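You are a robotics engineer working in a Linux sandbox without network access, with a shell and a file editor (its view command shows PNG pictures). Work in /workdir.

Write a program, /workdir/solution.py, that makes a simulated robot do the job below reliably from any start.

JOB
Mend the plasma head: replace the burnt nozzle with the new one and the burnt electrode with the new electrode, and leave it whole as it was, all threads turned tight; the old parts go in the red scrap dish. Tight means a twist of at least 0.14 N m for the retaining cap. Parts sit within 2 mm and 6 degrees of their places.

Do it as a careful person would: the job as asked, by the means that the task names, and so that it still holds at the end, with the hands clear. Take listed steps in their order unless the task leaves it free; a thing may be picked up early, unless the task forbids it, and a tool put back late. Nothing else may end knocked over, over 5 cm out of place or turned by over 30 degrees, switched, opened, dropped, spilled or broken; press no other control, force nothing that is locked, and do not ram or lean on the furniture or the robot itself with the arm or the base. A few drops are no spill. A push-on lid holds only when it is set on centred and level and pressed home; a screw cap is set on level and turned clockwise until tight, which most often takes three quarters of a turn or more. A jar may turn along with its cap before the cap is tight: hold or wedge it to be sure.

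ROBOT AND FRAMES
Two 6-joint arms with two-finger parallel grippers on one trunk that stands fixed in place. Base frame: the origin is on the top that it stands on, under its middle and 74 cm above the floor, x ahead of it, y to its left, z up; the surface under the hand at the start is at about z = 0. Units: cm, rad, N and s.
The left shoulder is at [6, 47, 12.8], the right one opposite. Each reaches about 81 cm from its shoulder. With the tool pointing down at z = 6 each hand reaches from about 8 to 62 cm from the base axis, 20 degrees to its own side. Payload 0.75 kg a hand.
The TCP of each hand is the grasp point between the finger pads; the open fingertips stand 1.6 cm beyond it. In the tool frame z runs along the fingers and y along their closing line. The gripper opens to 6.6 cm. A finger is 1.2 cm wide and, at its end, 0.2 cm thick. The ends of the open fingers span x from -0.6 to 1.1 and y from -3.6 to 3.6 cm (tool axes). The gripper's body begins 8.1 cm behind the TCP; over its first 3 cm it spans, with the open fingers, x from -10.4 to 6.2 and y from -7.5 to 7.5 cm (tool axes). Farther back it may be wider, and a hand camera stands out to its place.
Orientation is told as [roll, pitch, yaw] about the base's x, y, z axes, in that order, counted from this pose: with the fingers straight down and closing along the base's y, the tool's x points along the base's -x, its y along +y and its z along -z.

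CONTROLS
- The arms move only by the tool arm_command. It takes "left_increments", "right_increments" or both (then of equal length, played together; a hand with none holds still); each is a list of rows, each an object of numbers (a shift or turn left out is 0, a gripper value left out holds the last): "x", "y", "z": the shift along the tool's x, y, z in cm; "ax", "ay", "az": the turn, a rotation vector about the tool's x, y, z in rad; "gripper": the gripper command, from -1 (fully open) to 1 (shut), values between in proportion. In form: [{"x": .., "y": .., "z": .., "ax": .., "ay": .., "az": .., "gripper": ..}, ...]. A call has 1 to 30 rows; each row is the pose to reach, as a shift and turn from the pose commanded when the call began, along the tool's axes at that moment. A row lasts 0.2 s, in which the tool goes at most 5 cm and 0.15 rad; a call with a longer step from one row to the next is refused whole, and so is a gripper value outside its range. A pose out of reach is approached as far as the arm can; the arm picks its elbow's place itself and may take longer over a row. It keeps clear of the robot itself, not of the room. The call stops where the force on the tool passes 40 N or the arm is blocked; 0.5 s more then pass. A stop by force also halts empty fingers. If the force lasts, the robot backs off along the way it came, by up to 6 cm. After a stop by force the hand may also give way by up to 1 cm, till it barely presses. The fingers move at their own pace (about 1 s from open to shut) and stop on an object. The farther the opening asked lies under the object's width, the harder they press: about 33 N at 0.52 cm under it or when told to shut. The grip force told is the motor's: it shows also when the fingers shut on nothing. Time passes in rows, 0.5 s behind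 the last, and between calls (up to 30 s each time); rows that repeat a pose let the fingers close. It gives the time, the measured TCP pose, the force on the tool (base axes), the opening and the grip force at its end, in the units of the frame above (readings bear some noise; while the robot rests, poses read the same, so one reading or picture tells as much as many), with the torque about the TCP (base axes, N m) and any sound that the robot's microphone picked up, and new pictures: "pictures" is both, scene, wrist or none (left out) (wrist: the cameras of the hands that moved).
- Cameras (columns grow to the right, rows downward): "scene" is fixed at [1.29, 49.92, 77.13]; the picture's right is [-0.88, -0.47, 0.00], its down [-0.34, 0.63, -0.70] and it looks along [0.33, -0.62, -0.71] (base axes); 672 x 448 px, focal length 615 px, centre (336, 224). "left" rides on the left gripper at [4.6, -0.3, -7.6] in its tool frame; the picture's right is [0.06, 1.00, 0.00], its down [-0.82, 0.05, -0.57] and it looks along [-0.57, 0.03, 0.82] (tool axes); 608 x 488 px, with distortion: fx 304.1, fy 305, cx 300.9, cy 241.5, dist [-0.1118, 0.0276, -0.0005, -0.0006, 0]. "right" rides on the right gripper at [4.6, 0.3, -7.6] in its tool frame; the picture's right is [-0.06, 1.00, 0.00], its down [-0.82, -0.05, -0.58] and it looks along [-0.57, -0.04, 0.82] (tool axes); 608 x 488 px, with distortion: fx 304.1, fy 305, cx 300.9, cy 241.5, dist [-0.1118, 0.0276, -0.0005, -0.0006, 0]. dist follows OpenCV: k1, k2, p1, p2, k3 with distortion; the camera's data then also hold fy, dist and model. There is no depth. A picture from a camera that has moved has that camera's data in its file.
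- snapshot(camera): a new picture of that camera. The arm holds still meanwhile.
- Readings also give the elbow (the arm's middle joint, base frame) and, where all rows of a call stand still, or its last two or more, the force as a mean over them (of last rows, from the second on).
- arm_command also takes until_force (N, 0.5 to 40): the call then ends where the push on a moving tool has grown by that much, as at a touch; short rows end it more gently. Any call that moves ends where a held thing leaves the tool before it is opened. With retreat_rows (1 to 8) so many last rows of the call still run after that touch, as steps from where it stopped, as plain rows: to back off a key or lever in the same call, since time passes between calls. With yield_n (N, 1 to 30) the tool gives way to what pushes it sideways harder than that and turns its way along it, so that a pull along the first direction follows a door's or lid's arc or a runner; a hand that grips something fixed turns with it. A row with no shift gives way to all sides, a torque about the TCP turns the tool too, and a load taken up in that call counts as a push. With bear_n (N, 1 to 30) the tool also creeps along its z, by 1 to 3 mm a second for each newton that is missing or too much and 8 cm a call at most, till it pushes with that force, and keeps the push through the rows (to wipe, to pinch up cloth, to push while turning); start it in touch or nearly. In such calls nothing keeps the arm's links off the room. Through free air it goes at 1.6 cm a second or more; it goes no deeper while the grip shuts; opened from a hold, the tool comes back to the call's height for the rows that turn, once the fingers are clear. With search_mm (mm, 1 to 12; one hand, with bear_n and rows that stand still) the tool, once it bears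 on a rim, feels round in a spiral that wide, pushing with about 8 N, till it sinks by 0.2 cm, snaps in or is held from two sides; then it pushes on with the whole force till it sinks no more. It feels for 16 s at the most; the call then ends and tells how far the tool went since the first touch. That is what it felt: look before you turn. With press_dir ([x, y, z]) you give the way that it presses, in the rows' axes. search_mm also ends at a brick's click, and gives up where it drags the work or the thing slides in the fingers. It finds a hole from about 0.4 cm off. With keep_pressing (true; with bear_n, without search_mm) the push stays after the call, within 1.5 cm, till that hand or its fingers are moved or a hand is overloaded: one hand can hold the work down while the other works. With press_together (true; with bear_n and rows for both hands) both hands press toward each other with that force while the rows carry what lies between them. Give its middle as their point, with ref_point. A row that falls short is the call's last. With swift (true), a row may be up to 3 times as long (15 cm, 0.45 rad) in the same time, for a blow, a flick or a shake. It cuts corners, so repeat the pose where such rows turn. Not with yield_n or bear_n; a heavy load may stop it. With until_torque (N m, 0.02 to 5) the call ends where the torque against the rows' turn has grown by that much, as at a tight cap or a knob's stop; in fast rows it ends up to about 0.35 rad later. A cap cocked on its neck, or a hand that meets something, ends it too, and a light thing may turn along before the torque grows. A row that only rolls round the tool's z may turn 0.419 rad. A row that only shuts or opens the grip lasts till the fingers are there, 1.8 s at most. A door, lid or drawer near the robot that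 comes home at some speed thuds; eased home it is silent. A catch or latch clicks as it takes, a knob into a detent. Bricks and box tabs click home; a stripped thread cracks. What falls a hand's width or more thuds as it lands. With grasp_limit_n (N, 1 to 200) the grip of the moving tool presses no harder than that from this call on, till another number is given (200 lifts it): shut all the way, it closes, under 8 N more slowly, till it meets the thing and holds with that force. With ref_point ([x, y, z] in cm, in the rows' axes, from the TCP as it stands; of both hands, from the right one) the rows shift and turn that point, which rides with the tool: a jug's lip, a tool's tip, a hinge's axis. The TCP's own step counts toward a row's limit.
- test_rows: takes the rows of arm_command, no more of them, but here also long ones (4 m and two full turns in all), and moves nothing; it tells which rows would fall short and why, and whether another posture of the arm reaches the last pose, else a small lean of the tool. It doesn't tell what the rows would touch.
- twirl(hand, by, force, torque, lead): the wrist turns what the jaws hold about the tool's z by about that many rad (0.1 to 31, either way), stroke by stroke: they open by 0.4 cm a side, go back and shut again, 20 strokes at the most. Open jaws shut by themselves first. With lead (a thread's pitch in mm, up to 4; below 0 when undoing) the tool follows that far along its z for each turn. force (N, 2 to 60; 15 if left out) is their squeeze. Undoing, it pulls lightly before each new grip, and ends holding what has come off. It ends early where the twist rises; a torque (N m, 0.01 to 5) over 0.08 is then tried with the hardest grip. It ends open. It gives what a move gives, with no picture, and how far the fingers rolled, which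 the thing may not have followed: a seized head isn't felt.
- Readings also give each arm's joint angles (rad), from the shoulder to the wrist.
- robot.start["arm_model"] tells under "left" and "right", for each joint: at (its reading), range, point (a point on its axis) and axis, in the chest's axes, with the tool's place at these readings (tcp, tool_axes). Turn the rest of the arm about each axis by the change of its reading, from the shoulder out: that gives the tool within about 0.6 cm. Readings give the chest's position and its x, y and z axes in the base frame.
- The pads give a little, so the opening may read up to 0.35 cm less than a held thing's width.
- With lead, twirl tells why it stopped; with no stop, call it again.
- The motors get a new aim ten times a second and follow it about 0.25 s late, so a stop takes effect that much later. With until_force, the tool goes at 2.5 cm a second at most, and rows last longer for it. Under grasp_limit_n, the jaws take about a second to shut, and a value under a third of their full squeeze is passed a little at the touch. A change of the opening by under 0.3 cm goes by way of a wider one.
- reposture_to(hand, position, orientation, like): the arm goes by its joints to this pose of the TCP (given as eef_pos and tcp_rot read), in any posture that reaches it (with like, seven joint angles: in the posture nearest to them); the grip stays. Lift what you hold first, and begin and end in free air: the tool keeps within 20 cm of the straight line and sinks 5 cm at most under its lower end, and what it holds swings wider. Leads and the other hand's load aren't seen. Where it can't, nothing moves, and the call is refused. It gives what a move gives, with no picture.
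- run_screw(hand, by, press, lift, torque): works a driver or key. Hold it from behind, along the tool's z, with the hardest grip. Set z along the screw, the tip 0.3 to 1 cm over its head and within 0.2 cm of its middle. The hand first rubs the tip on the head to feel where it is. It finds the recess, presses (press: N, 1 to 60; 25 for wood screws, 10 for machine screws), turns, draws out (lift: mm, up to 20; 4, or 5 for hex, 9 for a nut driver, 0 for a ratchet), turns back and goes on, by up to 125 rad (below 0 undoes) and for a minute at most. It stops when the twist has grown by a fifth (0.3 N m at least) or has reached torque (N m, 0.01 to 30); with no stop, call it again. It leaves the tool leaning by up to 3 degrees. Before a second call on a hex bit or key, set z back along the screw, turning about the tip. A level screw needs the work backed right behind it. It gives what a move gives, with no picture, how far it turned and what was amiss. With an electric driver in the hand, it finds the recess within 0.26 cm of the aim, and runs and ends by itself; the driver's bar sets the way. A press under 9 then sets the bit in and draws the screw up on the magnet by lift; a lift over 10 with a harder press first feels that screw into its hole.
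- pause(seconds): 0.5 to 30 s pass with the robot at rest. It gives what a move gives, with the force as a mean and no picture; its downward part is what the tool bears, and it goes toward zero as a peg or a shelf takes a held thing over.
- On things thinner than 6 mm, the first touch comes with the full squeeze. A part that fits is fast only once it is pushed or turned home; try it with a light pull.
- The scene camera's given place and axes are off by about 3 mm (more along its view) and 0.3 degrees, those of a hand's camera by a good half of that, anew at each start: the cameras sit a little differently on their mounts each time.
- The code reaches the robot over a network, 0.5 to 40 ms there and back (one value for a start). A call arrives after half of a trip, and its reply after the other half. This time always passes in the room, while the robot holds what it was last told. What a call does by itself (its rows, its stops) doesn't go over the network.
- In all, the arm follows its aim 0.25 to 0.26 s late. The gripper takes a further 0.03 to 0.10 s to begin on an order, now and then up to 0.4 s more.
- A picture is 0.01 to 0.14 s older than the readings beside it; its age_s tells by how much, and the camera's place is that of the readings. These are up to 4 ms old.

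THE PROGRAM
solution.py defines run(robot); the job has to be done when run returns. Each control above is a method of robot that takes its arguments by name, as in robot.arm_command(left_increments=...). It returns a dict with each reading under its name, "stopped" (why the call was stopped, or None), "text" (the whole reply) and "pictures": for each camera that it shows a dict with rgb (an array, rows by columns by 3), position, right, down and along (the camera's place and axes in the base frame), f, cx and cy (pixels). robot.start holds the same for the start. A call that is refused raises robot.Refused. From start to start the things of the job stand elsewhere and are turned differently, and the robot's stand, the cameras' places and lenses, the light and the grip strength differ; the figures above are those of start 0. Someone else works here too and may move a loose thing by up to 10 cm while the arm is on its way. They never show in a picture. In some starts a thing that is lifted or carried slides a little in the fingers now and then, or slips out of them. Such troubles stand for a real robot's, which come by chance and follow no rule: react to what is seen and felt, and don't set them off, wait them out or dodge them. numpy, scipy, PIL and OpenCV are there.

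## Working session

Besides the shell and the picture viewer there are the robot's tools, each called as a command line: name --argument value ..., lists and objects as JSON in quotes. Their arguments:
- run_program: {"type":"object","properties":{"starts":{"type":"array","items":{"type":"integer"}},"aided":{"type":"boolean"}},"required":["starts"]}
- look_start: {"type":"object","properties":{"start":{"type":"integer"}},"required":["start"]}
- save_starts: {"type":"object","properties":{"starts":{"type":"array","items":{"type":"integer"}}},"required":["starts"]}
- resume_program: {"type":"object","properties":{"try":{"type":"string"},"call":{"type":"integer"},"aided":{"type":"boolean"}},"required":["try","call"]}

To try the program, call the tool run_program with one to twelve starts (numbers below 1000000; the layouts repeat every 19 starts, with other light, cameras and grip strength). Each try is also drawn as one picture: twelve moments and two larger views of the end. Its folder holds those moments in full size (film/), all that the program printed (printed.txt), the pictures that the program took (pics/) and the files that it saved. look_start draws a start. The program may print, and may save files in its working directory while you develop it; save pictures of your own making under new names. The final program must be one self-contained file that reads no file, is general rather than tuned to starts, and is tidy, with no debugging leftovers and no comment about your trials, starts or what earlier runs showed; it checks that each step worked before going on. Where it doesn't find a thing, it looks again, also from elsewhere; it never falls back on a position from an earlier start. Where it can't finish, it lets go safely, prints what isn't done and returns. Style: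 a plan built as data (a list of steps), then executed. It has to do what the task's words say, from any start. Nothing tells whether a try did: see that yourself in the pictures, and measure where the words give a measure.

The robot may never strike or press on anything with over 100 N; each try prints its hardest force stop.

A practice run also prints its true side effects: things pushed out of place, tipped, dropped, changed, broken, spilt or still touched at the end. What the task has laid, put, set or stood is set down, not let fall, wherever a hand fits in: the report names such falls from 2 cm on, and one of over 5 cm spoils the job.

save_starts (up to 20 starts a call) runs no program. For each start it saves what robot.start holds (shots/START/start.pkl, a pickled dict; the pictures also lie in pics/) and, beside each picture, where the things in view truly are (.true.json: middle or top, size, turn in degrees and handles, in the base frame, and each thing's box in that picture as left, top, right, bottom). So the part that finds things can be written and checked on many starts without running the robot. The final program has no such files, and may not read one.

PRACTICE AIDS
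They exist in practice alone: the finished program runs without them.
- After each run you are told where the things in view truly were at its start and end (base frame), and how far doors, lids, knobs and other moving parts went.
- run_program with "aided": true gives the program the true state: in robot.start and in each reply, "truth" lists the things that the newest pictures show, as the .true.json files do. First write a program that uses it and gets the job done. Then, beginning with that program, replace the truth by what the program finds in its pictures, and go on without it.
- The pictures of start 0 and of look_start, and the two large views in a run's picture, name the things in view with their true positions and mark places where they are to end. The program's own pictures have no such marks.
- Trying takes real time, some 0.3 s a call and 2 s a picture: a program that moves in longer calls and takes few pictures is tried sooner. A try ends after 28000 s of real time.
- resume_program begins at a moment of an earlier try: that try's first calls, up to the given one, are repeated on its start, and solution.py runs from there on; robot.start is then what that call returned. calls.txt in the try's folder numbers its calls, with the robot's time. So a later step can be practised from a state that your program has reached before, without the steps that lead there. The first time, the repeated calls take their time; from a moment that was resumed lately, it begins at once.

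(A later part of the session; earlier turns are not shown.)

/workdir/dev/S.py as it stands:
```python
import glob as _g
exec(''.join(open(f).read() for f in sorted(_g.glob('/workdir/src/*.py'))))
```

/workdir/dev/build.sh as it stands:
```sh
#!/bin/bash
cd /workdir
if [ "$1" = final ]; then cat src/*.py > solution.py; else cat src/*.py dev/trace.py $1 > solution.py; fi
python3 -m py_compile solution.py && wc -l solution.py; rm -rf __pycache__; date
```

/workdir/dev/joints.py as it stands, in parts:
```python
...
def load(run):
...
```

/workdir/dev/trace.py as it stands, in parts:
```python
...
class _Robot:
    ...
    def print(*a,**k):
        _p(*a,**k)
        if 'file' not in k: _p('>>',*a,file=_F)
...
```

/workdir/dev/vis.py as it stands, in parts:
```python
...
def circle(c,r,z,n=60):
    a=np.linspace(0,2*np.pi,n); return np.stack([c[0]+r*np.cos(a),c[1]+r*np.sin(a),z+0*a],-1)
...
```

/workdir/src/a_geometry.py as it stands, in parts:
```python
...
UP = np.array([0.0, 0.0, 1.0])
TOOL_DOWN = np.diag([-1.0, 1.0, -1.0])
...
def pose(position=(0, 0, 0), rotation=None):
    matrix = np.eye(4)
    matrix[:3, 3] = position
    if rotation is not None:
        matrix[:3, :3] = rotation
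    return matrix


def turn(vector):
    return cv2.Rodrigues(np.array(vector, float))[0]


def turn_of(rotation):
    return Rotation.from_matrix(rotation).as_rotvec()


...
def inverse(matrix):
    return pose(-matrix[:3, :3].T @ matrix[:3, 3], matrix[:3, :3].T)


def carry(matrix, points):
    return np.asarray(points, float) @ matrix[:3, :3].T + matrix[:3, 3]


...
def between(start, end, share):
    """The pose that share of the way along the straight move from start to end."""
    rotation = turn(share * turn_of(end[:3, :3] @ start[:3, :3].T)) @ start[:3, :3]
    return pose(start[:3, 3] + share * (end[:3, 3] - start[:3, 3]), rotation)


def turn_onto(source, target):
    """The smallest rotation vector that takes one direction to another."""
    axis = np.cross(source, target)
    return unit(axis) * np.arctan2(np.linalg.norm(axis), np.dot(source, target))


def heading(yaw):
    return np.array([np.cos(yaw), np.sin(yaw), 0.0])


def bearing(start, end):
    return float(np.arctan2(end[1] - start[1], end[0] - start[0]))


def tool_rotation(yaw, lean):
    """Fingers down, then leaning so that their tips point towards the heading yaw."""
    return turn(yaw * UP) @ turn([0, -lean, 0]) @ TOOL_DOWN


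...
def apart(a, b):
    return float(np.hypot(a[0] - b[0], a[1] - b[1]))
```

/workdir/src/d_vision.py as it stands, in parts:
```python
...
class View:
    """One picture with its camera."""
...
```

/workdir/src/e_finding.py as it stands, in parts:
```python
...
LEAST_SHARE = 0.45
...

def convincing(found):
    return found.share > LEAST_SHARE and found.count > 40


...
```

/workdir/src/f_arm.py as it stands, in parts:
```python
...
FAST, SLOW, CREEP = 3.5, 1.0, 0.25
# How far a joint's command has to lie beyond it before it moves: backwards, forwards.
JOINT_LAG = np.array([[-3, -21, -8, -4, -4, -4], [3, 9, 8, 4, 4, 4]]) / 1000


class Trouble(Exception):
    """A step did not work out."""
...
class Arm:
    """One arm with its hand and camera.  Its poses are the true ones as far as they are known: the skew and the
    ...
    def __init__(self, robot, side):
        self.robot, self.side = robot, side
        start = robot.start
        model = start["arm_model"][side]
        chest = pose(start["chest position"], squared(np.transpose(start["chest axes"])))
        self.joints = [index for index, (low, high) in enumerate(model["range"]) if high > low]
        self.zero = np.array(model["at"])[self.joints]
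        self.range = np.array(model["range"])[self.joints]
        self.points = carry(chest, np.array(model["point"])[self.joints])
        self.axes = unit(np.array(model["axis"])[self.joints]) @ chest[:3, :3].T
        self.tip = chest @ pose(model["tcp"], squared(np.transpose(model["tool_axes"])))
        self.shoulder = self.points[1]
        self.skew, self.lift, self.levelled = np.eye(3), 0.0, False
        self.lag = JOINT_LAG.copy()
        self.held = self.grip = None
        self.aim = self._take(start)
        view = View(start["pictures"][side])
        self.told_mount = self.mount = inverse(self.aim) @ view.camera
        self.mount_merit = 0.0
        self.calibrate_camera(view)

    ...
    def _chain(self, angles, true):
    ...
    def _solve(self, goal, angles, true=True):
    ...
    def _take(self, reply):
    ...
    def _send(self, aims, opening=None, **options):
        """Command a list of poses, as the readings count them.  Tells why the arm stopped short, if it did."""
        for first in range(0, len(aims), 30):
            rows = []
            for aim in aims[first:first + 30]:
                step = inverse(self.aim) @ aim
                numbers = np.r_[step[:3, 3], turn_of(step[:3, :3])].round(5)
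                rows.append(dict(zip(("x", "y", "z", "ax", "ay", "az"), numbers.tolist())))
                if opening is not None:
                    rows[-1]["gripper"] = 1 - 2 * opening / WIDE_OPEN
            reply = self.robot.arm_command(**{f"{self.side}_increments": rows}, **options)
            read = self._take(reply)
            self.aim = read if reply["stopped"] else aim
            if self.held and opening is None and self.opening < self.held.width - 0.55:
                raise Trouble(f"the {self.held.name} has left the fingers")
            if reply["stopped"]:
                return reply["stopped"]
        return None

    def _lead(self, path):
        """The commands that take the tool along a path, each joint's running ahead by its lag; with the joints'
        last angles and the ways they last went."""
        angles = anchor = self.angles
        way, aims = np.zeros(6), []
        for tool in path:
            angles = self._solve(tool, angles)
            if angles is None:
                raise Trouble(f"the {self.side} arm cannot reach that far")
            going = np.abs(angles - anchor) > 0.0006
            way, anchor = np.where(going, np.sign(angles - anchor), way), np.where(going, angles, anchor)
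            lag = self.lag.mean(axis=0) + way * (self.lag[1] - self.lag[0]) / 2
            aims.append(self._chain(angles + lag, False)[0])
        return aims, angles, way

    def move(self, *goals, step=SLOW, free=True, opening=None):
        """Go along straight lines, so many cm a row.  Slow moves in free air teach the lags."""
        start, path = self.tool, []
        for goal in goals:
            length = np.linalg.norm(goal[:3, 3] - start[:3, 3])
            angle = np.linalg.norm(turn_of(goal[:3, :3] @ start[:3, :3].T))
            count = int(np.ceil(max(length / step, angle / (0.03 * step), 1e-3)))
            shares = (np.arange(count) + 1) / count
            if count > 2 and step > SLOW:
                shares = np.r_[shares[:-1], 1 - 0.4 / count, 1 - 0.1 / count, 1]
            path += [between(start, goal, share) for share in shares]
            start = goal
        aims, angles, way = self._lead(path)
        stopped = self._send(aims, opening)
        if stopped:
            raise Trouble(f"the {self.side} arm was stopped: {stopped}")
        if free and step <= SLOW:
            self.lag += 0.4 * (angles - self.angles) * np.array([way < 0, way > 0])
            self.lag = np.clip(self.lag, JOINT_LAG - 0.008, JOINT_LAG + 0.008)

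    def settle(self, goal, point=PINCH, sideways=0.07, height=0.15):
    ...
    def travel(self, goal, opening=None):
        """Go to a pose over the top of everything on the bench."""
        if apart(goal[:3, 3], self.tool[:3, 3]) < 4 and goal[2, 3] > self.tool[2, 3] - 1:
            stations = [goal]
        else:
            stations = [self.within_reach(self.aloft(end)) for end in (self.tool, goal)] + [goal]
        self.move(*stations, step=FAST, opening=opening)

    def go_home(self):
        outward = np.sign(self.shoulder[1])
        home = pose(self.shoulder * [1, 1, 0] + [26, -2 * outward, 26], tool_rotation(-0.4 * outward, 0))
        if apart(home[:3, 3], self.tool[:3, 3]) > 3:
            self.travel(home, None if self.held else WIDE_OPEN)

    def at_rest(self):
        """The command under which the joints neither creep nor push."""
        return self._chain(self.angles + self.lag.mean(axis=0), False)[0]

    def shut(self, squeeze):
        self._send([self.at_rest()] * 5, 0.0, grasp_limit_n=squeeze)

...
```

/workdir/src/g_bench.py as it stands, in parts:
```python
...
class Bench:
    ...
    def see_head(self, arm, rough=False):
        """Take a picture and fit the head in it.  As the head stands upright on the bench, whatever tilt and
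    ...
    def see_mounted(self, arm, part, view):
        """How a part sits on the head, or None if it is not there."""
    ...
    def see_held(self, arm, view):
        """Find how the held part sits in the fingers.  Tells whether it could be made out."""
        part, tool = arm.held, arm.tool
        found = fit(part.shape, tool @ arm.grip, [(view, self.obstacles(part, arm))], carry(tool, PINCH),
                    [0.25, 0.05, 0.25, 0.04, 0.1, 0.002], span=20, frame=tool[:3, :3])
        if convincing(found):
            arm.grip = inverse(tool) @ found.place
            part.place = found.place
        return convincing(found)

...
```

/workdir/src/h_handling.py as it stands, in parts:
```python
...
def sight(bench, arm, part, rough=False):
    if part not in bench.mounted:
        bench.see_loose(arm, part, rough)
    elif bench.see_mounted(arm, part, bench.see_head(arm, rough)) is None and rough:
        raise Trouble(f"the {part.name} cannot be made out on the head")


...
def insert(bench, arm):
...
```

View /workdir/view/a.png

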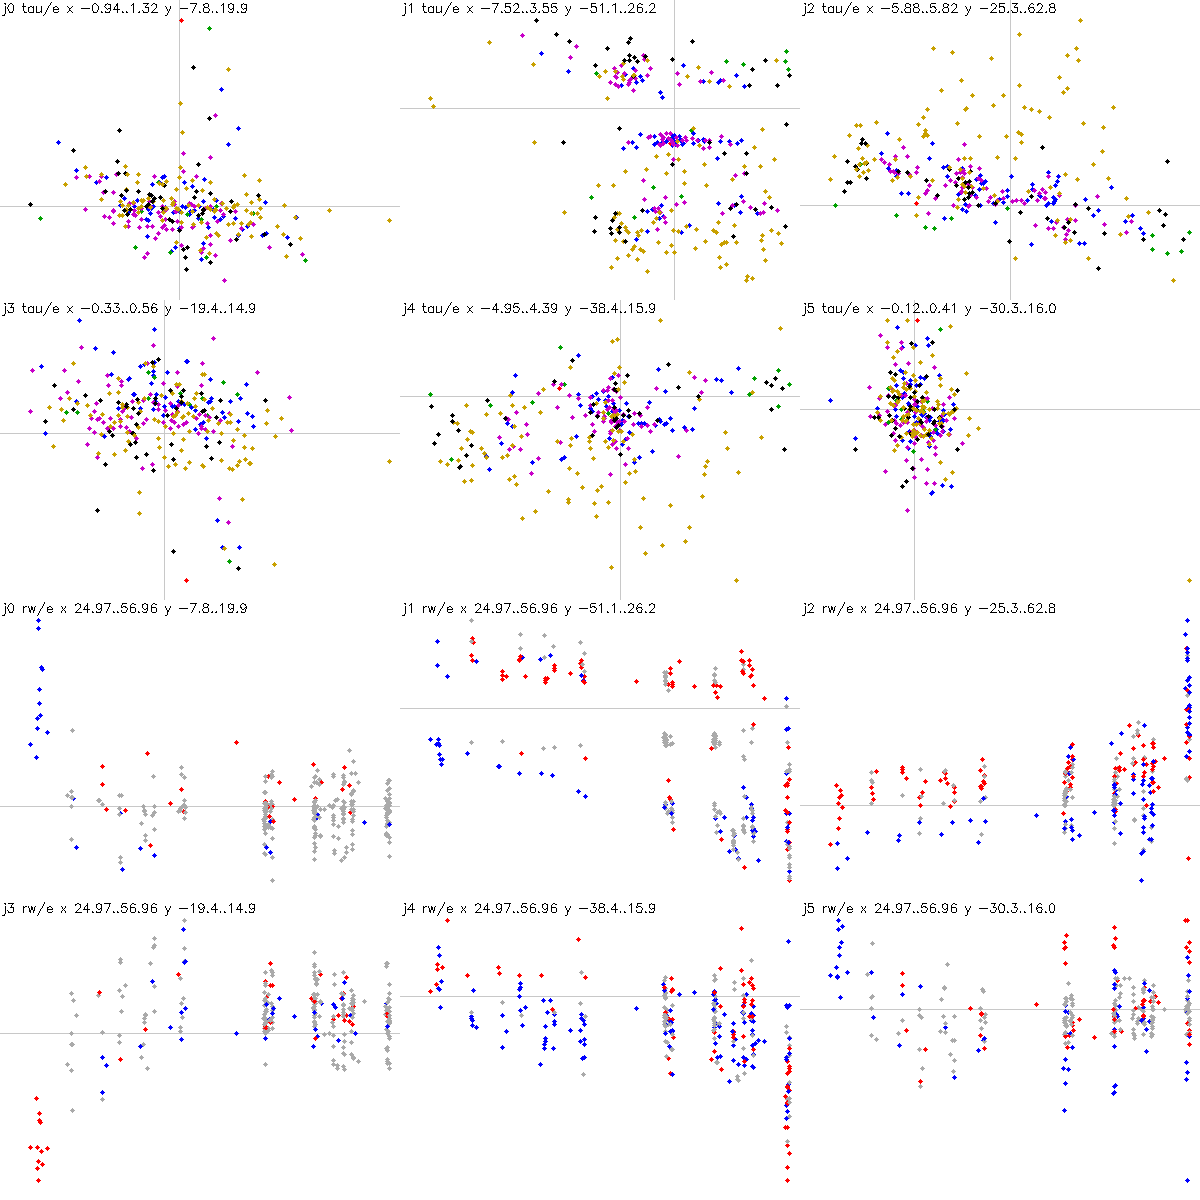

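View /workdir/view/c.png

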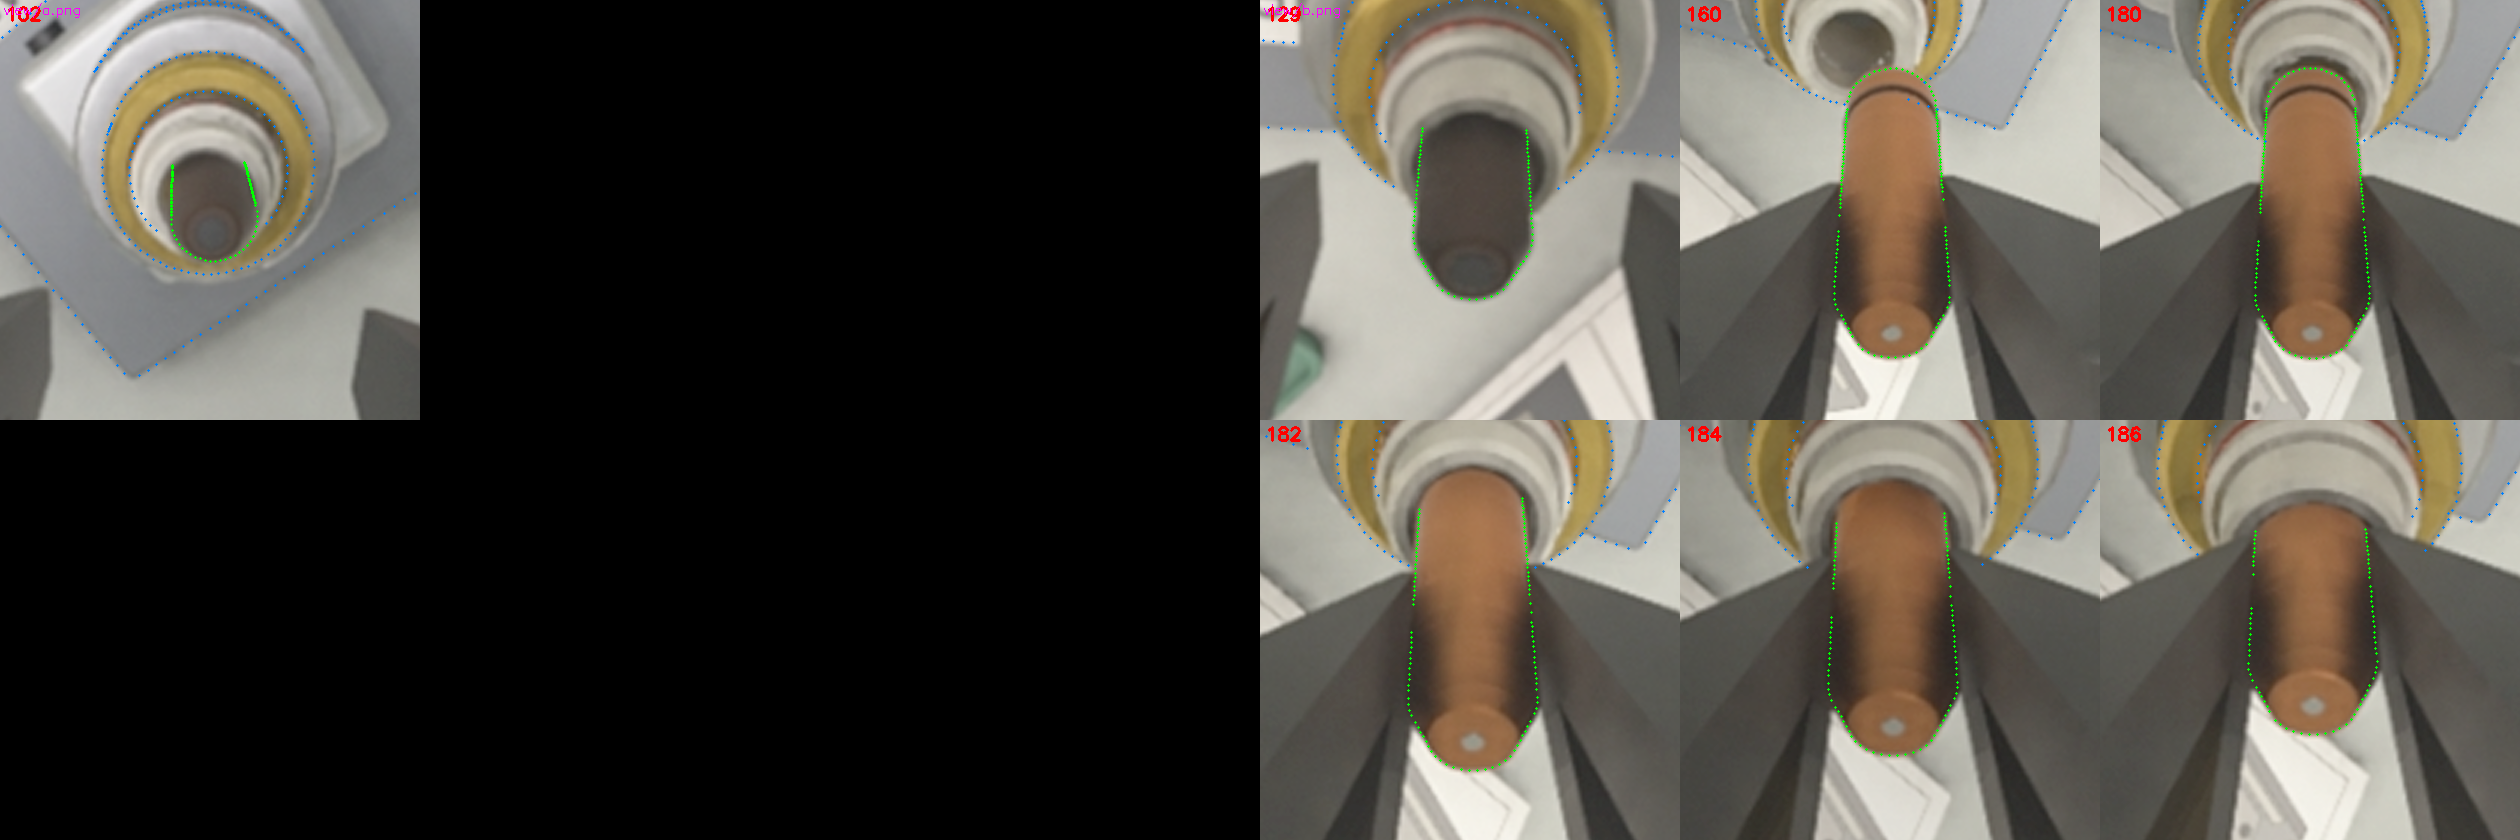

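```bash
cd /workdir && python3 - <<'EOF'
import pickle
for k in range(0,19,2):
    s=pickle.load(open(f'shots/{k}/start.pkl','rb'))
    print(k,s['left_eef_pos'],s['left_tcp_rot'],s['right_eef_pos'],s['right_tcp_rot'])
print([k for k in s if k not in('pictures',)])
print(s['arm_model']['left'])
EOF
cat > dev/efit.py <<'EOF'
import sys, pickle, numpy as np
sys.path.insert(0,'dev')
import S, joints
from scipy.optimize import least_squares
np.set_printoptions(suppress=True,linewidth=250,precision=1)
for run in sys.argv[1:]:
    start=pickle.load(open(f'runs/{run}/log.pkl','rb'))[0]
    r=joints.R(); r.start=start; arms={s:S.Arm(r,s) for s in('left','right')}
    D=joints.load(run)
    for side,a in arms.items():
        dd=[d for d in D if d['side']==side]
        if len(dd)<12: continue
        p0=a.aim[:3,3]; A=[];b=[];W=[]
        for d in dd:
            tool,J,_=a._chain(d['cs'][-1],False); Ji=np.linalg.inv(J); v=tool[:3,3]-p0
            G=np.eye(6); G[:3,3:]=-np.cross(np.eye(3),v)*-1*-1*-1  # w x v
            G[:3,3:]=np.array([np.cross(e,v) for e in np.eye(3)]).T
            e=d['cs'][-1]-d['q']; dq=d['q']-d['q0']
            for j in range(6):
                if abs(dq[j])>0.004:
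                    x=np.zeros(18); x[:6]=-(Ji@G)[j]; x[6+j]=np.sign(dq[j]); x[12+j]=1 if j in(1,2,4) else 0
                    A.append(x); b.append(e[j])
        A=np.array(A);b=np.array(b); reg=np.diag([1e-3]*3+[.03]*3+[.01]*12)
        x=np.linalg.lstsq(np.vstack([A,reg]),np.r_[b,np.zeros(18)],rcond=None)[0]
        print(run,side,'start rot',1000*np.array(start[side+'_tcp_rot']),'E mm',10*x[:3],'mrad',1000*x[3:6],'fric',1000*x[6:12],'bias',1000*x[12:],'rms',round(1000*np.std(A@x-b),1))
EOF
python3 dev/efit.py 009_start0 009_start4 009_start12
```

```text
0 [34.45, 8.45, 25.73] [0.012, 0.008, 0.0] [31.4, -16.43, 25.94] [-0.009, 0.007, 0.002]
2 [32.11, 15.07, 25.88] [0.01, 0.009, -0.002] [33.13, -12.5, 25.9] [-0.009, 0.005, 0.002]
4 [30.78, 17.65, 25.9] [0.01, 0.007, -0.001] [27.91, -7.84, 29.5] [-0.012, 0.007, 0.0]
6 [30.77, 17.6, 25.99] [0.007, 0.007, -0.002] [33.44, -11.6, 25.87] [-0.01, 0.007, 0.002]
8 [28.59, 5.12, 27.94] [0.011, 0.007, 0.0] [29.91, -19.08, 30.15] [-0.005, 0.003, 0.0]
10 [34.05, 9.96, 25.8] [0.012, 0.007, -0.002] [32.47, -14.16, 25.91] [-0.008, 0.005, 0.0]
12 [32.65, 13.78, 25.89] [0.011, 0.007, -0.002] [31.05, -17.09, 25.96] [-0.008, 0.005, 0.0]
14 [33.9, 24.61, 26.01] [0.007, 0.007, -0.002] [34.21, -9.2, 25.85] [-0.009, 0.007, 0.0]
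16 [36.18, 35.21, 29.78] [0.006, 0.007, 0.0] [30.06, -46.98, 32.59] [0.0, 0.009, -0.002]
18 [31.64, 15.96, 25.95] [0.009, 0.005, -0.002] [34.23, -9.14, 25.82] [-0.01, 0.009, 0.002]
['stopped', 'text', 'clock', 'left_eef_pos', 'left_tcp_rot', 'left_wrist_force', 'left_ft_torque', 'left_gripper_width', 'left_finger_force', 'left_joint angles', 'left_elbow', 'right_eef_pos', 'right_tcp_rot', 'right_wrist_force', 'right_ft_torque', 'right_gripper_width', 'right_finger_force', 'right_joint angles', 'right_elbow', 'chest position', 'chest axes', 'arm_model']
{'at': [0.88069, 0.16598, 0.0, 1.25297, -0.00035, 1.73364, 0.8786], 'range': [[-3.05433, 3.05433], [-1.81514, 1.22173], [0.0, 0.0], [0.03491, 3.10669], [-3.05433, 3.05433], [-1.8326, 2.19911], [-3.05433, 3.05433]], 'point': [[6.0, 47.0, -4.8], [6.0, 47.0, 0.0], [6.0, 47.0, 0.0], [12.9, 38.65, 28.61], [25.48, 23.4, 31.63], [31.77, 15.78, 33.14], [31.7, 15.87, 22.67]], 'axis': [[0.0, 0.0, -1.0], [0.7712, 0.6366, 0.0], [0.0, 0.0, 0.0], [0.7712, 0.6366, 0.0], [-0.6293, 0.7623, -0.1513], [0.7711, 0.6367, 0.0004], [0.0068, -0.0088, 0.9999]], 'slides': [False, False, False, False, False, False, False], 'tcp': [31.65, 15.95, 13.17], 'tool_axes': [[-1.0, 0.0012, 0.006], [0.0013, 1.0, 0.0088], [-0.006, 0.0088, -0.9999]]}
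009_start0 left start rot [12.  8.  0.] E mm [1.5 1.8 4.6] mrad [-17.  -14.6   7.2] fric [-0.2 18.1  6.6 -0.6  1.4  1.1] bias [ -0.  -18.1   2.4   0.  -15.3   0. ] rms 4.2
009_start0 right start rot [-9.  7.  2.] E mm [0.7 0.3 7.3] mrad [ 15.1 -11.9  -1.8] fric [1.6 6.3 3.2 1.1 1.2 3.3] bias [ -0.  -14.1 -14.9   0.    1.9   0. ] rms 7.9
009_start4 left start rot [10.  7. -1.] E mm [-0.5 -0.2 13.3] mrad [-12.5 -13.5   0.3] fric [2.2 6.9 7.7 1.3 2.3 4.4] bias [ -0.  -22.2 -23.3   0.   19.3   0. ] rms 7.2
009_start12 left start rot [11.  7. -2.] E mm [-0.   0.6  5.2] mrad [-11.7  -7.3   4.3] fric [ 1.1 15.2  7.9 -0.9  3.9 -3.1] bias [  0.  -11.   -6.9   0.    0.7   0. ] rms 8.0
009_start12 right start rot [-8.  5.  0.] E mm [-0.9 -1.1  7.1] mrad [ 13.5 -10.8  -3. ] fric [ 1.8  7.4  1.3  0.7 -0.1  3.2] bias [ -0.  -26.8   0.3   0.   -1.    0. ] rms 11.8
```

```bash
cd /workdir && cat > dev/x_lag.py <<'EOF'


def _run(robot):
    rng=np.random.default_rng(int(robot.start['left_eef_pos'][0]*100))
    arms=[Arm(robot,s) for s in('left','right')]; data=[]
    for a in arms:
        st=robot.start
        o=robot.reposture_to(hand=a.side,position=st[a.side+'_eef_pos'],orientation=st[a.side+'_tcp_rot'],like=st[a.side+'_joint angles'])
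        print(o['clock'],o[a.side+'_eef_pos'],st[a.side+'_eef_pos'],o[a.side+'_tcp_rot'],st[a.side+'_tcp_rot'],[l for l in o['text'].split('\n') if not l.startswith(('clock','left','right','chest'))])
        a._take(o); a.go_home()
    for a in arms:
        for reach in (30,42,52):
            yaw=-np.sign(a.shoulder[1])*1.05
            a.move(pose(a.shoulder*[1,1,0]+reach*heading(yaw)+[0,0,20.5],tool_rotation(yaw,0.15)),step=FAST)
            base=a._solve(a.aim,a.angles,False); c=base.copy()
            for k in range(45):
                q0=a.angles.copy(); c0=c.copy()
                scale=np.array([7,22,16,9,9,9])/1000
                c=np.where(rng.random(6)<0.6,base+scale*rng.uniform(-1.3,1.3,6),c+scale*rng.uniform(-.25,.25,6))
                n=(1,1,3,5)[k%4]
                a._send([a._chain(c0+(c-c0)*(i+1)/n,False)[0] for i in range(n)])
                data.append((a.side,reach,n,q0,c0,c.copy(),a.angles.copy()))
        a.go_home()
    _pk.dump(data,open('lag.pkl','wb'))
EOF
dev/build.sh dev/x_lag.py
```

```text
1494 solution.py
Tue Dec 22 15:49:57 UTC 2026
```

run_program --starts '[0,3]'

```text
start 0: the program ran to its end; ended at 302 s after 282 calls; force stops 0; side effects: none; picture: runs/010_start0/film.png
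truly, at the start (base frame, cm): plasma head middle [30.6, -2.8, 5.6], turned -59.0 degrees; new electrode middle [34.3, -27.9, 2.8], turned -148.0 degrees; new nozzle middle [20.1, -20.7, 2.0], turned 42.0 degrees; retaining cap middle [30.6, -2.8, 12.3], turned -59.0 degrees; burnt nozzle middle [30.6, -2.8, 13.9], turned -59.0 degrees; red scrap dish top [30.1, 19.6, 0.4], turned -83.0 degrees; head leaflet middle [51.6, 8.1, 13.3], turned -92.0 degrees; red scrap dish middle [30.1, 19.6, 1.4], turned -83.0 degrees; green spares tray middle [36.2, -28.0, 1.2], turned -94.0 degrees; die spring middle [12.0, 3.0, 1.1], turned -85.0 degrees; die spring middle [10.0, -31.0, 1.1], turned -99.0 degrees; insulating bush middle [22.0, 39.0, 1.3], turned -94.0 degrees
truly, at the end (base frame, cm): plasma head middle [30.6, -2.8, 5.6], turned -59.0 degrees; new electrode middle [34.3, -27.9, 2.8], turned -148.0 degrees; new nozzle middle [20.1, -20.7, 2.0], turned 42.0 degrees; retaining cap middle [30.6, -2.8, 12.3], turned -59.0 degrees; burnt nozzle middle [30.6, -2.8, 13.9], turned -59.0 degrees; red scrap dish top [30.1, 19.6, 0.4], turned -83.0 degrees; insulating bush middle [22.0, 39.0, 1.3], turned -94.0 degrees; green spares tray middle [36.2, -28.0, 1.2], turned -94.0 degrees; die spring middle [10.0, -31.0, 1.1], turned -99.0 degrees; red scrap dish middle [30.1, 19.6, 1.4], turned -83.0 degrees
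0.9 [34.46, 8.37, 25.2] [34.45, 8.45, 25.73] [0.021, 0.019, -0.002] [0.012, 0.008, 0.0] []
5.2 [31.45, -16.39, 25.8] [31.4, -16.43, 25.94] [-0.012, 0.009, 0.002] [-0.009, 0.007, 0.002] []

start 3: the program ran to its end; ended at 301 s after 282 calls; force stops 0; side effects: none; picture: runs/010_start3/film.png
truly, at the start (base frame, cm): plasma head middle [35.9, 8.3, 5.6], turned -121.0 degrees; new electrode middle [13.8, -22.7, 2.3], turned -17.0 degrees; new nozzle middle [14.0, 8.3, 2.0], turned 67.0 degrees; retaining cap middle [35.9, 8.3, 12.3], turned -121.0 degrees; burnt nozzle middle [35.9, 8.3, 13.9], turned -121.0 degrees; red scrap dish top [36.5, 30.3, 0.4], turned -86.0 degrees; green spares tray middle [38.2, -16.1, 1.2], turned -109.0 degrees; red scrap dish middle [36.5, 30.3, 1.4], turned -86.0 degrees; head leaflet middle [61.0, 7.0, 13.3], turned -90.0 degrees; die spring middle [10.0, -21.0, 1.1], turned -99.0 degrees; insulating bush middle [22.0, 49.0, 1.3], turned -94.0 degrees; die spring middle [12.0, 13.0, 1.1], turned -85.0 degrees
truly, at the end (base frame, cm): plasma head middle [35.9, 8.3, 5.6], turned -121.0 degrees; new electrode middle [13.8, -22.7, 2.3], turned -17.0 degrees; new nozzle middle [14.0, 8.3, 2.0], turned 67.0 degrees; retaining cap middle [35.9, 8.3, 12.3], turned -121.0 degrees; burnt nozzle middle [35.9, 8.3, 13.9], turned -121.0 degrees; red scrap dish top [36.5, 30.3, 0.4], turned -86.0 degrees; insulating bush middle [22.0, 49.0, 1.3], turned -94.0 degrees; red scrap dish middle [36.5, 30.3, 1.4], turned -86.0 degrees; green spares tray middle [38.2, -16.1, 1.2], turned -109.0 degrees; die spring middle [10.0, -21.0, 1.1], turned -99.0 degrees
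0.9 [31.3, 27.82, 31.61] [31.31, 27.83, 31.65] [0.007, 0.009, 0.0] [0.007, 0.009, 0.0] []
4.1 [34.59, -7.62, 25.36] [34.58, -7.68, 25.8] [-0.019, 0.014, 0.0] [-0.01, 0.009, 0.0] []
```

```bash
cd /workdir && cat > dev/lag2.py <<'EOF'
import sys, pickle, numpy as np, cv2
np.set_printoptions(suppress=True,linewidth=250,precision=1)
D=[(k,)+d for k in (0,3) for d in pickle.load(open(f'runs/010_start{k}/lag.pkl','rb'))]
def scatter(x,y,cols,title,lim,W=300,H=220):
    im=np.full((H,W,3),255,np.uint8)
    X=lambda v:int(W/2+v/lim/1.6*W/2); Y=lambda v:int(H/2-v/lim*H/2)
    for g in range(-40,41,10): cv2.line(im,(X(g),0),(X(g),H),(225,225,225) if g else (150,150,150)); cv2.line(im,(0,Y(g)),(W,Y(g)),(225,225,225) if g else (150,150,150))
    for a,b,c in zip(x,y,cols): cv2.circle(im,(X(a),Y(b)),2,c,-1)
    cv2.putText(im,title,(2,12),0,.42,(0,0,0)); return im
col={1:(0,0,255),3:(0,160,0),5:(255,0,0)}
rows=[]
for j in range(6):
    t=[]
    for reach in(30,42,52):
        dd=[d for d in D if d[2]==reach]
        x=np.array([1000*(d[6][j]-d[4][j]) for d in dd]); y=np.array([1000*(d[6][j]-d[7][j]) for d in dd])
        t.append(scatter(x,y,[col[d[3]] for d in dd],f'j{j} r{reach}  c-q0 / c-q',[12,32,24,14,14,14][j],W=400,H=200))
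    rows.append(np.hstack(t))
cv2.imwrite('view/a.png',np.vstack(rows))
EOF
python3 dev/lag2.py
```

```text
(no output)
```

View /workdir/view/a.png

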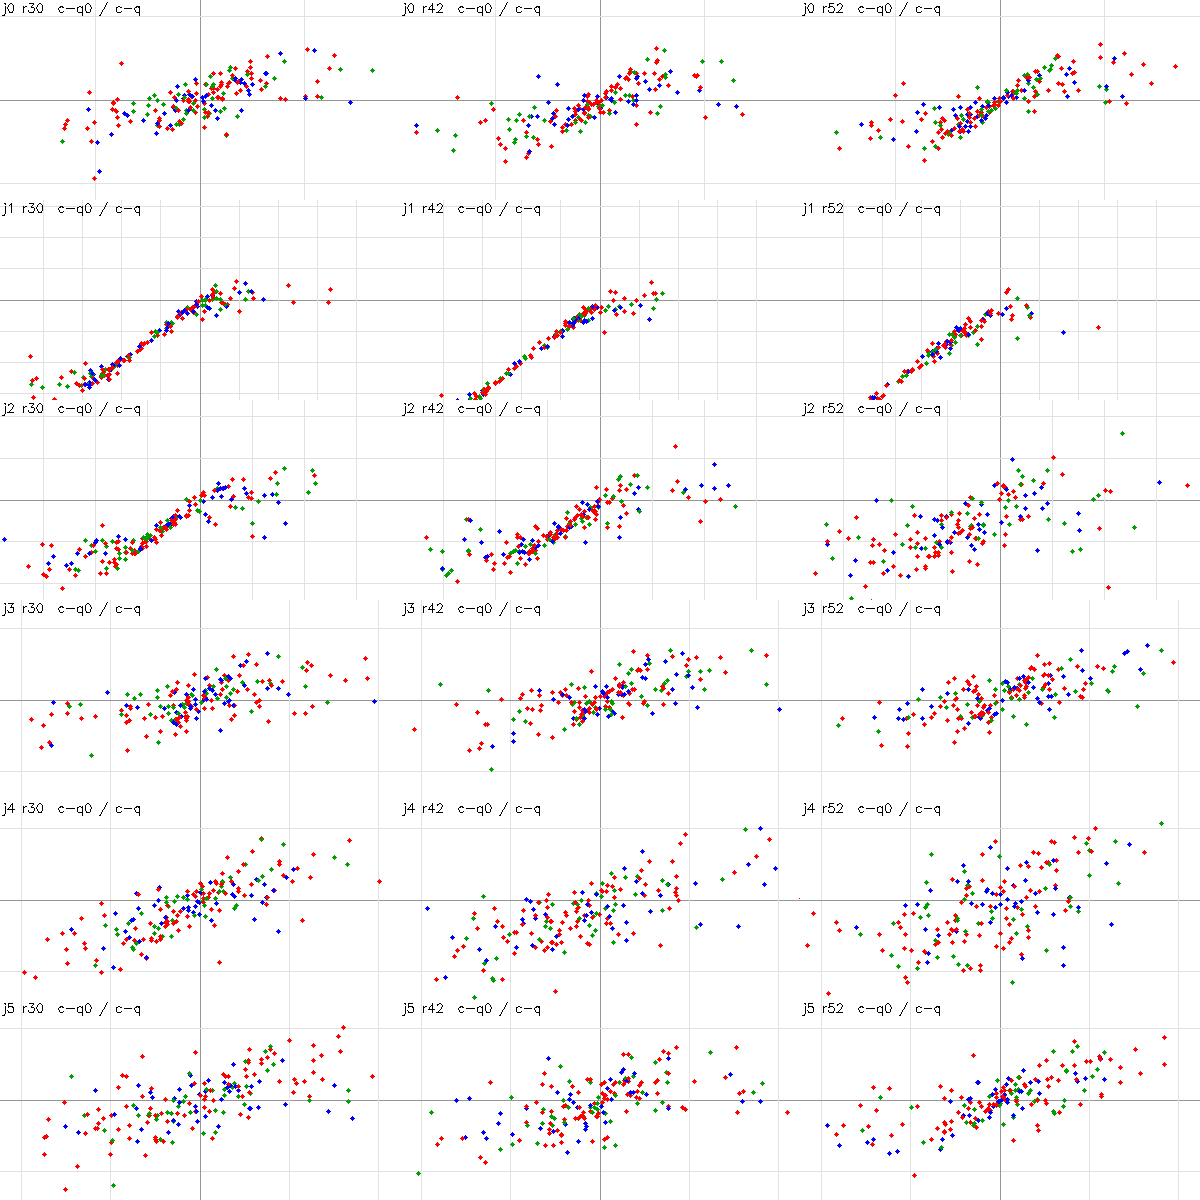

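```bash
cd /workdir && cat > dev/lag3.py <<'EOF'
import sys, pickle, numpy as np, cv2
sys.path.insert(0,'dev')
import S, joints
from scipy.optimize import least_squares
np.set_printoptions(suppress=True,linewidth=250,precision=1)
for k in (0,3):
    D=pickle.load(open(f'runs/010_start{k}/lag.pkl','rb'))
    start=pickle.load(open(f'runs/010_start{k}/log.pkl','rb'))[0]
    r=joints.R(); r.start=start; arms={s:S.Arm(r,s) for s in('left','right')}
    for side in arms:
      for reach in(30,42,52):
        dd=[d for d in D if d[:2]==(side,reach)]
        q0,c,q=(1000*np.array([d[i] for d in dd]) for i in(3,5,6))
        f=lambda p:(np.clip(c-q0,p[:6],p[6:])-(c-q))
        p=least_squares(lambda p:f(p).ravel(),np.r_[-2,-25,-12,-2,-3,-3,2,-2,1,2,3,3.]).x
        res=f(p)/1000; tool,J,_=arms[side]._chain(q[0]/1000,False)
        yaw=S.bearing(arms[side].shoulder,tool[:3,3]); Rz=S.turn(-yaw*S.UP)
        cart=res@J.T
        print(k,side[0],reach,'lo',p[:6],'hi',p[6:],'res',1000*res.std(0),'mm rad/tan/z',10*(cart[:,:3]@Rz.T).std(0),'lag1',np.corrcoef(res[1:,4],res[:-1,4])[0,1].round(2),q[0,1:3].round())
EOF
python3 dev/lag3.py
```

```text
0 l 30 lo [ -2.  -25.8 -14.4  -1.8  -4.4  -1.4] hi [2.7 0.4 0.9 2.  2.1 3.4] res [2.2 2.4 2.4 2.1 2.3 3. ] mm rad/tan/z [0.5 0.6 0.8] lag1 -0.04 [-273. 1961.]
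0 l 42 lo [ -4.4 -35.8 -12.   -1.   -5.3  -2.8] hi [ 0.9 -3.4  3.8  2.6  0.1  0.9] res [1.3 1.9 2.6 1.9 3.2 2.9] mm rad/tan/z [0.6 0.5 0.8] lag1 0.01 [ 130. 1533.]
0 l 52 lo [ -3.9 -45.8 -11.7  -0.9  -4.   -3. ] hi [ 2.6 -3.2  1.1  2.7  2.7  3.1] res [1.4 2.6 5.  1.9 4.4 2.9] mm rad/tan/z [0.8 0.7 1.5] lag1 -0.17 [500. 970.]
0 r 30 lo [ -2.2 -25.  -11.7  -1.3  -4.9  -3.6] hi [2.7 1.8 0.1 1.8 2.4 4.7] res [1.5 1.8 2.9 2.  3.2 2.6] mm rad/tan/z [0.6 0.5 0.8] lag1 -0.24 [-279. 1968.]
0 r 42 lo [ -3.2 -32.9 -10.7  -2.7  -4.9  -3. ] hi [ 2.1 -0.  -0.   2.5  0.3  3.4] res [2.1 1.4 3.2 2.6 3.9 2.9] mm rad/tan/z [0.6 0.7 1. ] lag1 -0.05 [ 121. 1525.]
0 r 52 lo [ -2.3 -48.6 -12.1  -1.2  -4.3  -5.1] hi [ 4.  -1.1 -2.3  2.2  1.3  2.5] res [1.3 1.9 6.3 2.  5.3 2.4] mm rad/tan/z [0.8 0.7 1.8] lag1 0.15 [498. 972.]
3 l 30 lo [ -2.8 -26.  -13.4  -2.6  -5.5  -3.9] hi [ 1.3 -0.4  3.6  1.2  4.2  2.9] res [1.9 1.3 1.9 2.1 2.  3.1] mm rad/tan/z [0.5 0.6 0.6] lag1 -0.02 [-280. 1967.]
3 l 42 lo [ -2.6 -35.1 -15.8  -1.4  -5.2  -2.4] hi [ 2.6 -0.9 -1.8  2.1  2.8  2.7] res [1.7 1.9 2.5 2.3 2.7 3. ] mm rad/tan/z [0.5 0.7 0.8] lag1 -0.06 [ 120. 1522.]
3 l 52 lo [ -2.6 -46.2 -13.6  -1.5  -3.1  -2.3] hi [ 2.  -9.6 -5.4  4.   2.6  3.1] res [1.3 2.  5.1 2.2 3.7 2.2] mm rad/tan/z [0.7 0.6 1.4] lag1 -0.28 [497. 975.]
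3 r 30 lo [ -0.8 -27.1 -13.9  -2.1  -5.7  -2.7] hi [ 0.7  0.7 -1.1  2.4  2.4 -0.1] res [1.7 2.1 2.5 2.1 2.6 2.8] mm rad/tan/z [0.7 0.5 0.9] lag1 -0.07 [-279. 1963.]
3 r 42 lo [ -2.8 -36.5 -11.9  -1.4  -5.   -2.8] hi [ 0.8 -2.9  0.3  3.8  2.6  1.3] res [1.3 1.4 2.6 2.  3.3 2.6] mm rad/tan/z [0.6 0.6 0.6] lag1 -0.23 [ 123. 1533.]
3 r 52 lo [ -3.7 -47.6 -17.2  -1.9  -6.   -3.6] hi [ 1.2 -7.1  2.2  2.4  5.9  2.2] res [1.3 2.3 5.2 2.  4.4 2.5] mm rad/tan/z [1.  0.6 1.6] lag1 0.11 [507. 958.]
```

```bash
cd /workdir && python3 - <<'EOF'
import re
p='src/f_arm.py'; s=open(p).read()
s=s.replace('''# How far a joint's command has to lie beyond it before it moves: backwards, forwards.
JOINT_LAG = np.array([[-3, -21, -8, -4, -4, -4], [3, 9, 8, 4, 4, 4]]) / 1000
''','''# How far a joint's command has to lie beyond it before it moves, backwards and forwards.  For the shoulder, which
# bears the arm, this grows with each cm that the wrist is out.
JOINT_LAG = np.array([[-2.5, 0, -13, -2, -4.5, -3], [2.5, 7, 0, 2, 2.5, 3]]) / 1000
LAG_PER_CM = np.array([[0, -0.93, 0, 0, 0, 0], [0, -0.24, 0, 0, 0, 0]]) / 1000
''')
s=s.replace('''        self.lag = JOINT_LAG.copy()
        self.held = self.grip = None
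        self.aim = self._take(start)
        view = View(start["pictures"][side])
        self.told_mount = self.mount = inverse(self.aim) @ view.camera
''','''        self.learnt_lag = np.zeros((2, 6))
        self.held = self.grip = None
        self.aim, self.aim_is_exact = self._take(start), False
        view = View(start["pictures"][side])
        self.told_mount = self.mount = inverse(self.aim) @ view.camera
''')
s=s.replace('''            self.aim = read if reply["stopped"] else aim
''','''            self.aim = read if reply["stopped"] else aim
            self.aim_is_exact &= not reply["stopped"]
''')
s=s.replace('''        way, aims = np.zeros(6), []
        for tool in path:''','''        way, aims = np.zeros(6), [self.aim]
        for tool in path:''')
s=s.replace('''            lag = self.lag.mean(axis=0) + way * (self.lag[1] - self.lag[0]) / 2
            aims.append(self._chain(angles + lag, False)[0])
        return aims, angles, way
''','''            aims += stepped(aims[-1], self._command(angles, way), 4.8, 0.145)
        return aims[1:], angles, way

    def _command(self, angles, way=0):
        """The command that brings the joints to these angles from the given sides, or with none rests them there."""
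        tool = self._chain(angles, False)[0]
        back, forth = JOINT_LAG + LAG_PER_CM * apart(carry(tool, -20 * UP), self.shoulder) + self.learnt_lag
        return self._chain(angles + (back + forth) / 2 + way * (forth - back) / 2, False)[0]

    def _fix_aim(self):
        """Rows count from the last command, which is not told at the start or after a stop: give a known one."""
        self.aim, self.aim_is_exact = self._command(self.angles), True
        self._take(self.robot.reposture_to(
            hand=self.side, position=self.aim[:3, 3].tolist(), like=np.insert(self.angles, 2, 0.0).tolist(),
            orientation=Rotation.from_matrix(self.aim[:3, :3] @ TOOL_DOWN).as_euler("xyz").tolist()))
''')
s=s.replace('''            self.lag += 0.4 * (angles - self.angles) * np.array([way < 0, way > 0])
            self.lag = np.clip(self.lag, JOINT_LAG - 0.008, JOINT_LAG + 0.008)
''','''            self.learnt_lag += 0.2 * (angles - self.angles) * np.array([way < 0, way > 0])
            self.learnt_lag = np.clip(self.learnt_lag, -0.008, 0.008)
''')
s=s.replace('''        """Go to a pose over the top of everything on the bench."""
''','''        """Go to a pose over the top of everything on the bench."""
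        if not self.aim_is_exact:
            self._fix_aim()
''')
s=s.replace('''    def at_rest(self):
        """The command under which the joints neither creep nor push."""
        return self._chain(self.angles + self.lag.mean(axis=0), False)[0]

''','')
s=s.replace("[self.at_rest()]","[self._command(self.angles)]")
open(p,'w').write(s)
p='src/a_geometry.py'; s=open(p).read()
s=s.replace('''def turn_onto(''','''def stepped(start, end, longest, widest):
    """The straight move from start to end in equal steps of no more than that length and angle."""
    length = np.linalg.norm(end[:3, 3] - start[:3, 3])
    angle = np.linalg.norm(turn_of(end[:3, :3] @ start[:3, :3].T))
    count = int(np.ceil(max(length / longest, angle / widest, 1e-3)))
    return [between(start, end, (index + 1) / count) for index in range(count)]


def turn_onto(''')
open(p,'w').write(s)
p='src/f_arm.py'; s=open(p).read()
a=s.index("            length = np.linalg.norm(goal[:3, 3] - start[:3, 3])"); b=s.index("            start = goal")
s=s[:a]+'''            leg = stepped(start, goal, step, 0.03 * step)
            if len(leg) > 2 and step > SLOW:
                leg[-1:] = [between(leg[-2], goal, share) for share in (0.6, 0.9, 1)]
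            path += leg
'''+s[b:]
open(p,'w').write(s)
p='src/e_finding.py'; s=open(p).read()
s=s.replace('''def convincing(found):
    return found.share > LEAST_SHARE and found.count > 40''','''def convincing(found, least_count=40):
    return found.share > LEAST_SHARE and found.count > least_count''')
open(p,'w').write(s)
p='src/g_bench.py'; s=open(p).read()
s=s.replace('''        if convincing(found):
            arm.grip = inverse(tool) @ found.place
            part.place = found.place
        return convincing(found)''','''        if convincing(found, 25):
            arm.grip = inverse(tool) @ found.place
        part.place = tool @ arm.grip
        return convincing(found, 25)''')
open(p,'w').write(s)
p='src/h_handling.py'; s=open(p).read()
s=s.replace('''    elif bench.see_mounted(arm, part, bench.see_head(arm, rough)) is None and rough:
        raise Trouble(f"the {part.name} cannot be made out on the head")
''','''    else:
        bench.see_mounted(arm, part, bench.see_head(arm, rough))
''')
open(p,'w').write(s)
EOF
dev/build.sh
```

```text
1488 solution.py
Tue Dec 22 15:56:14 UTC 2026
```

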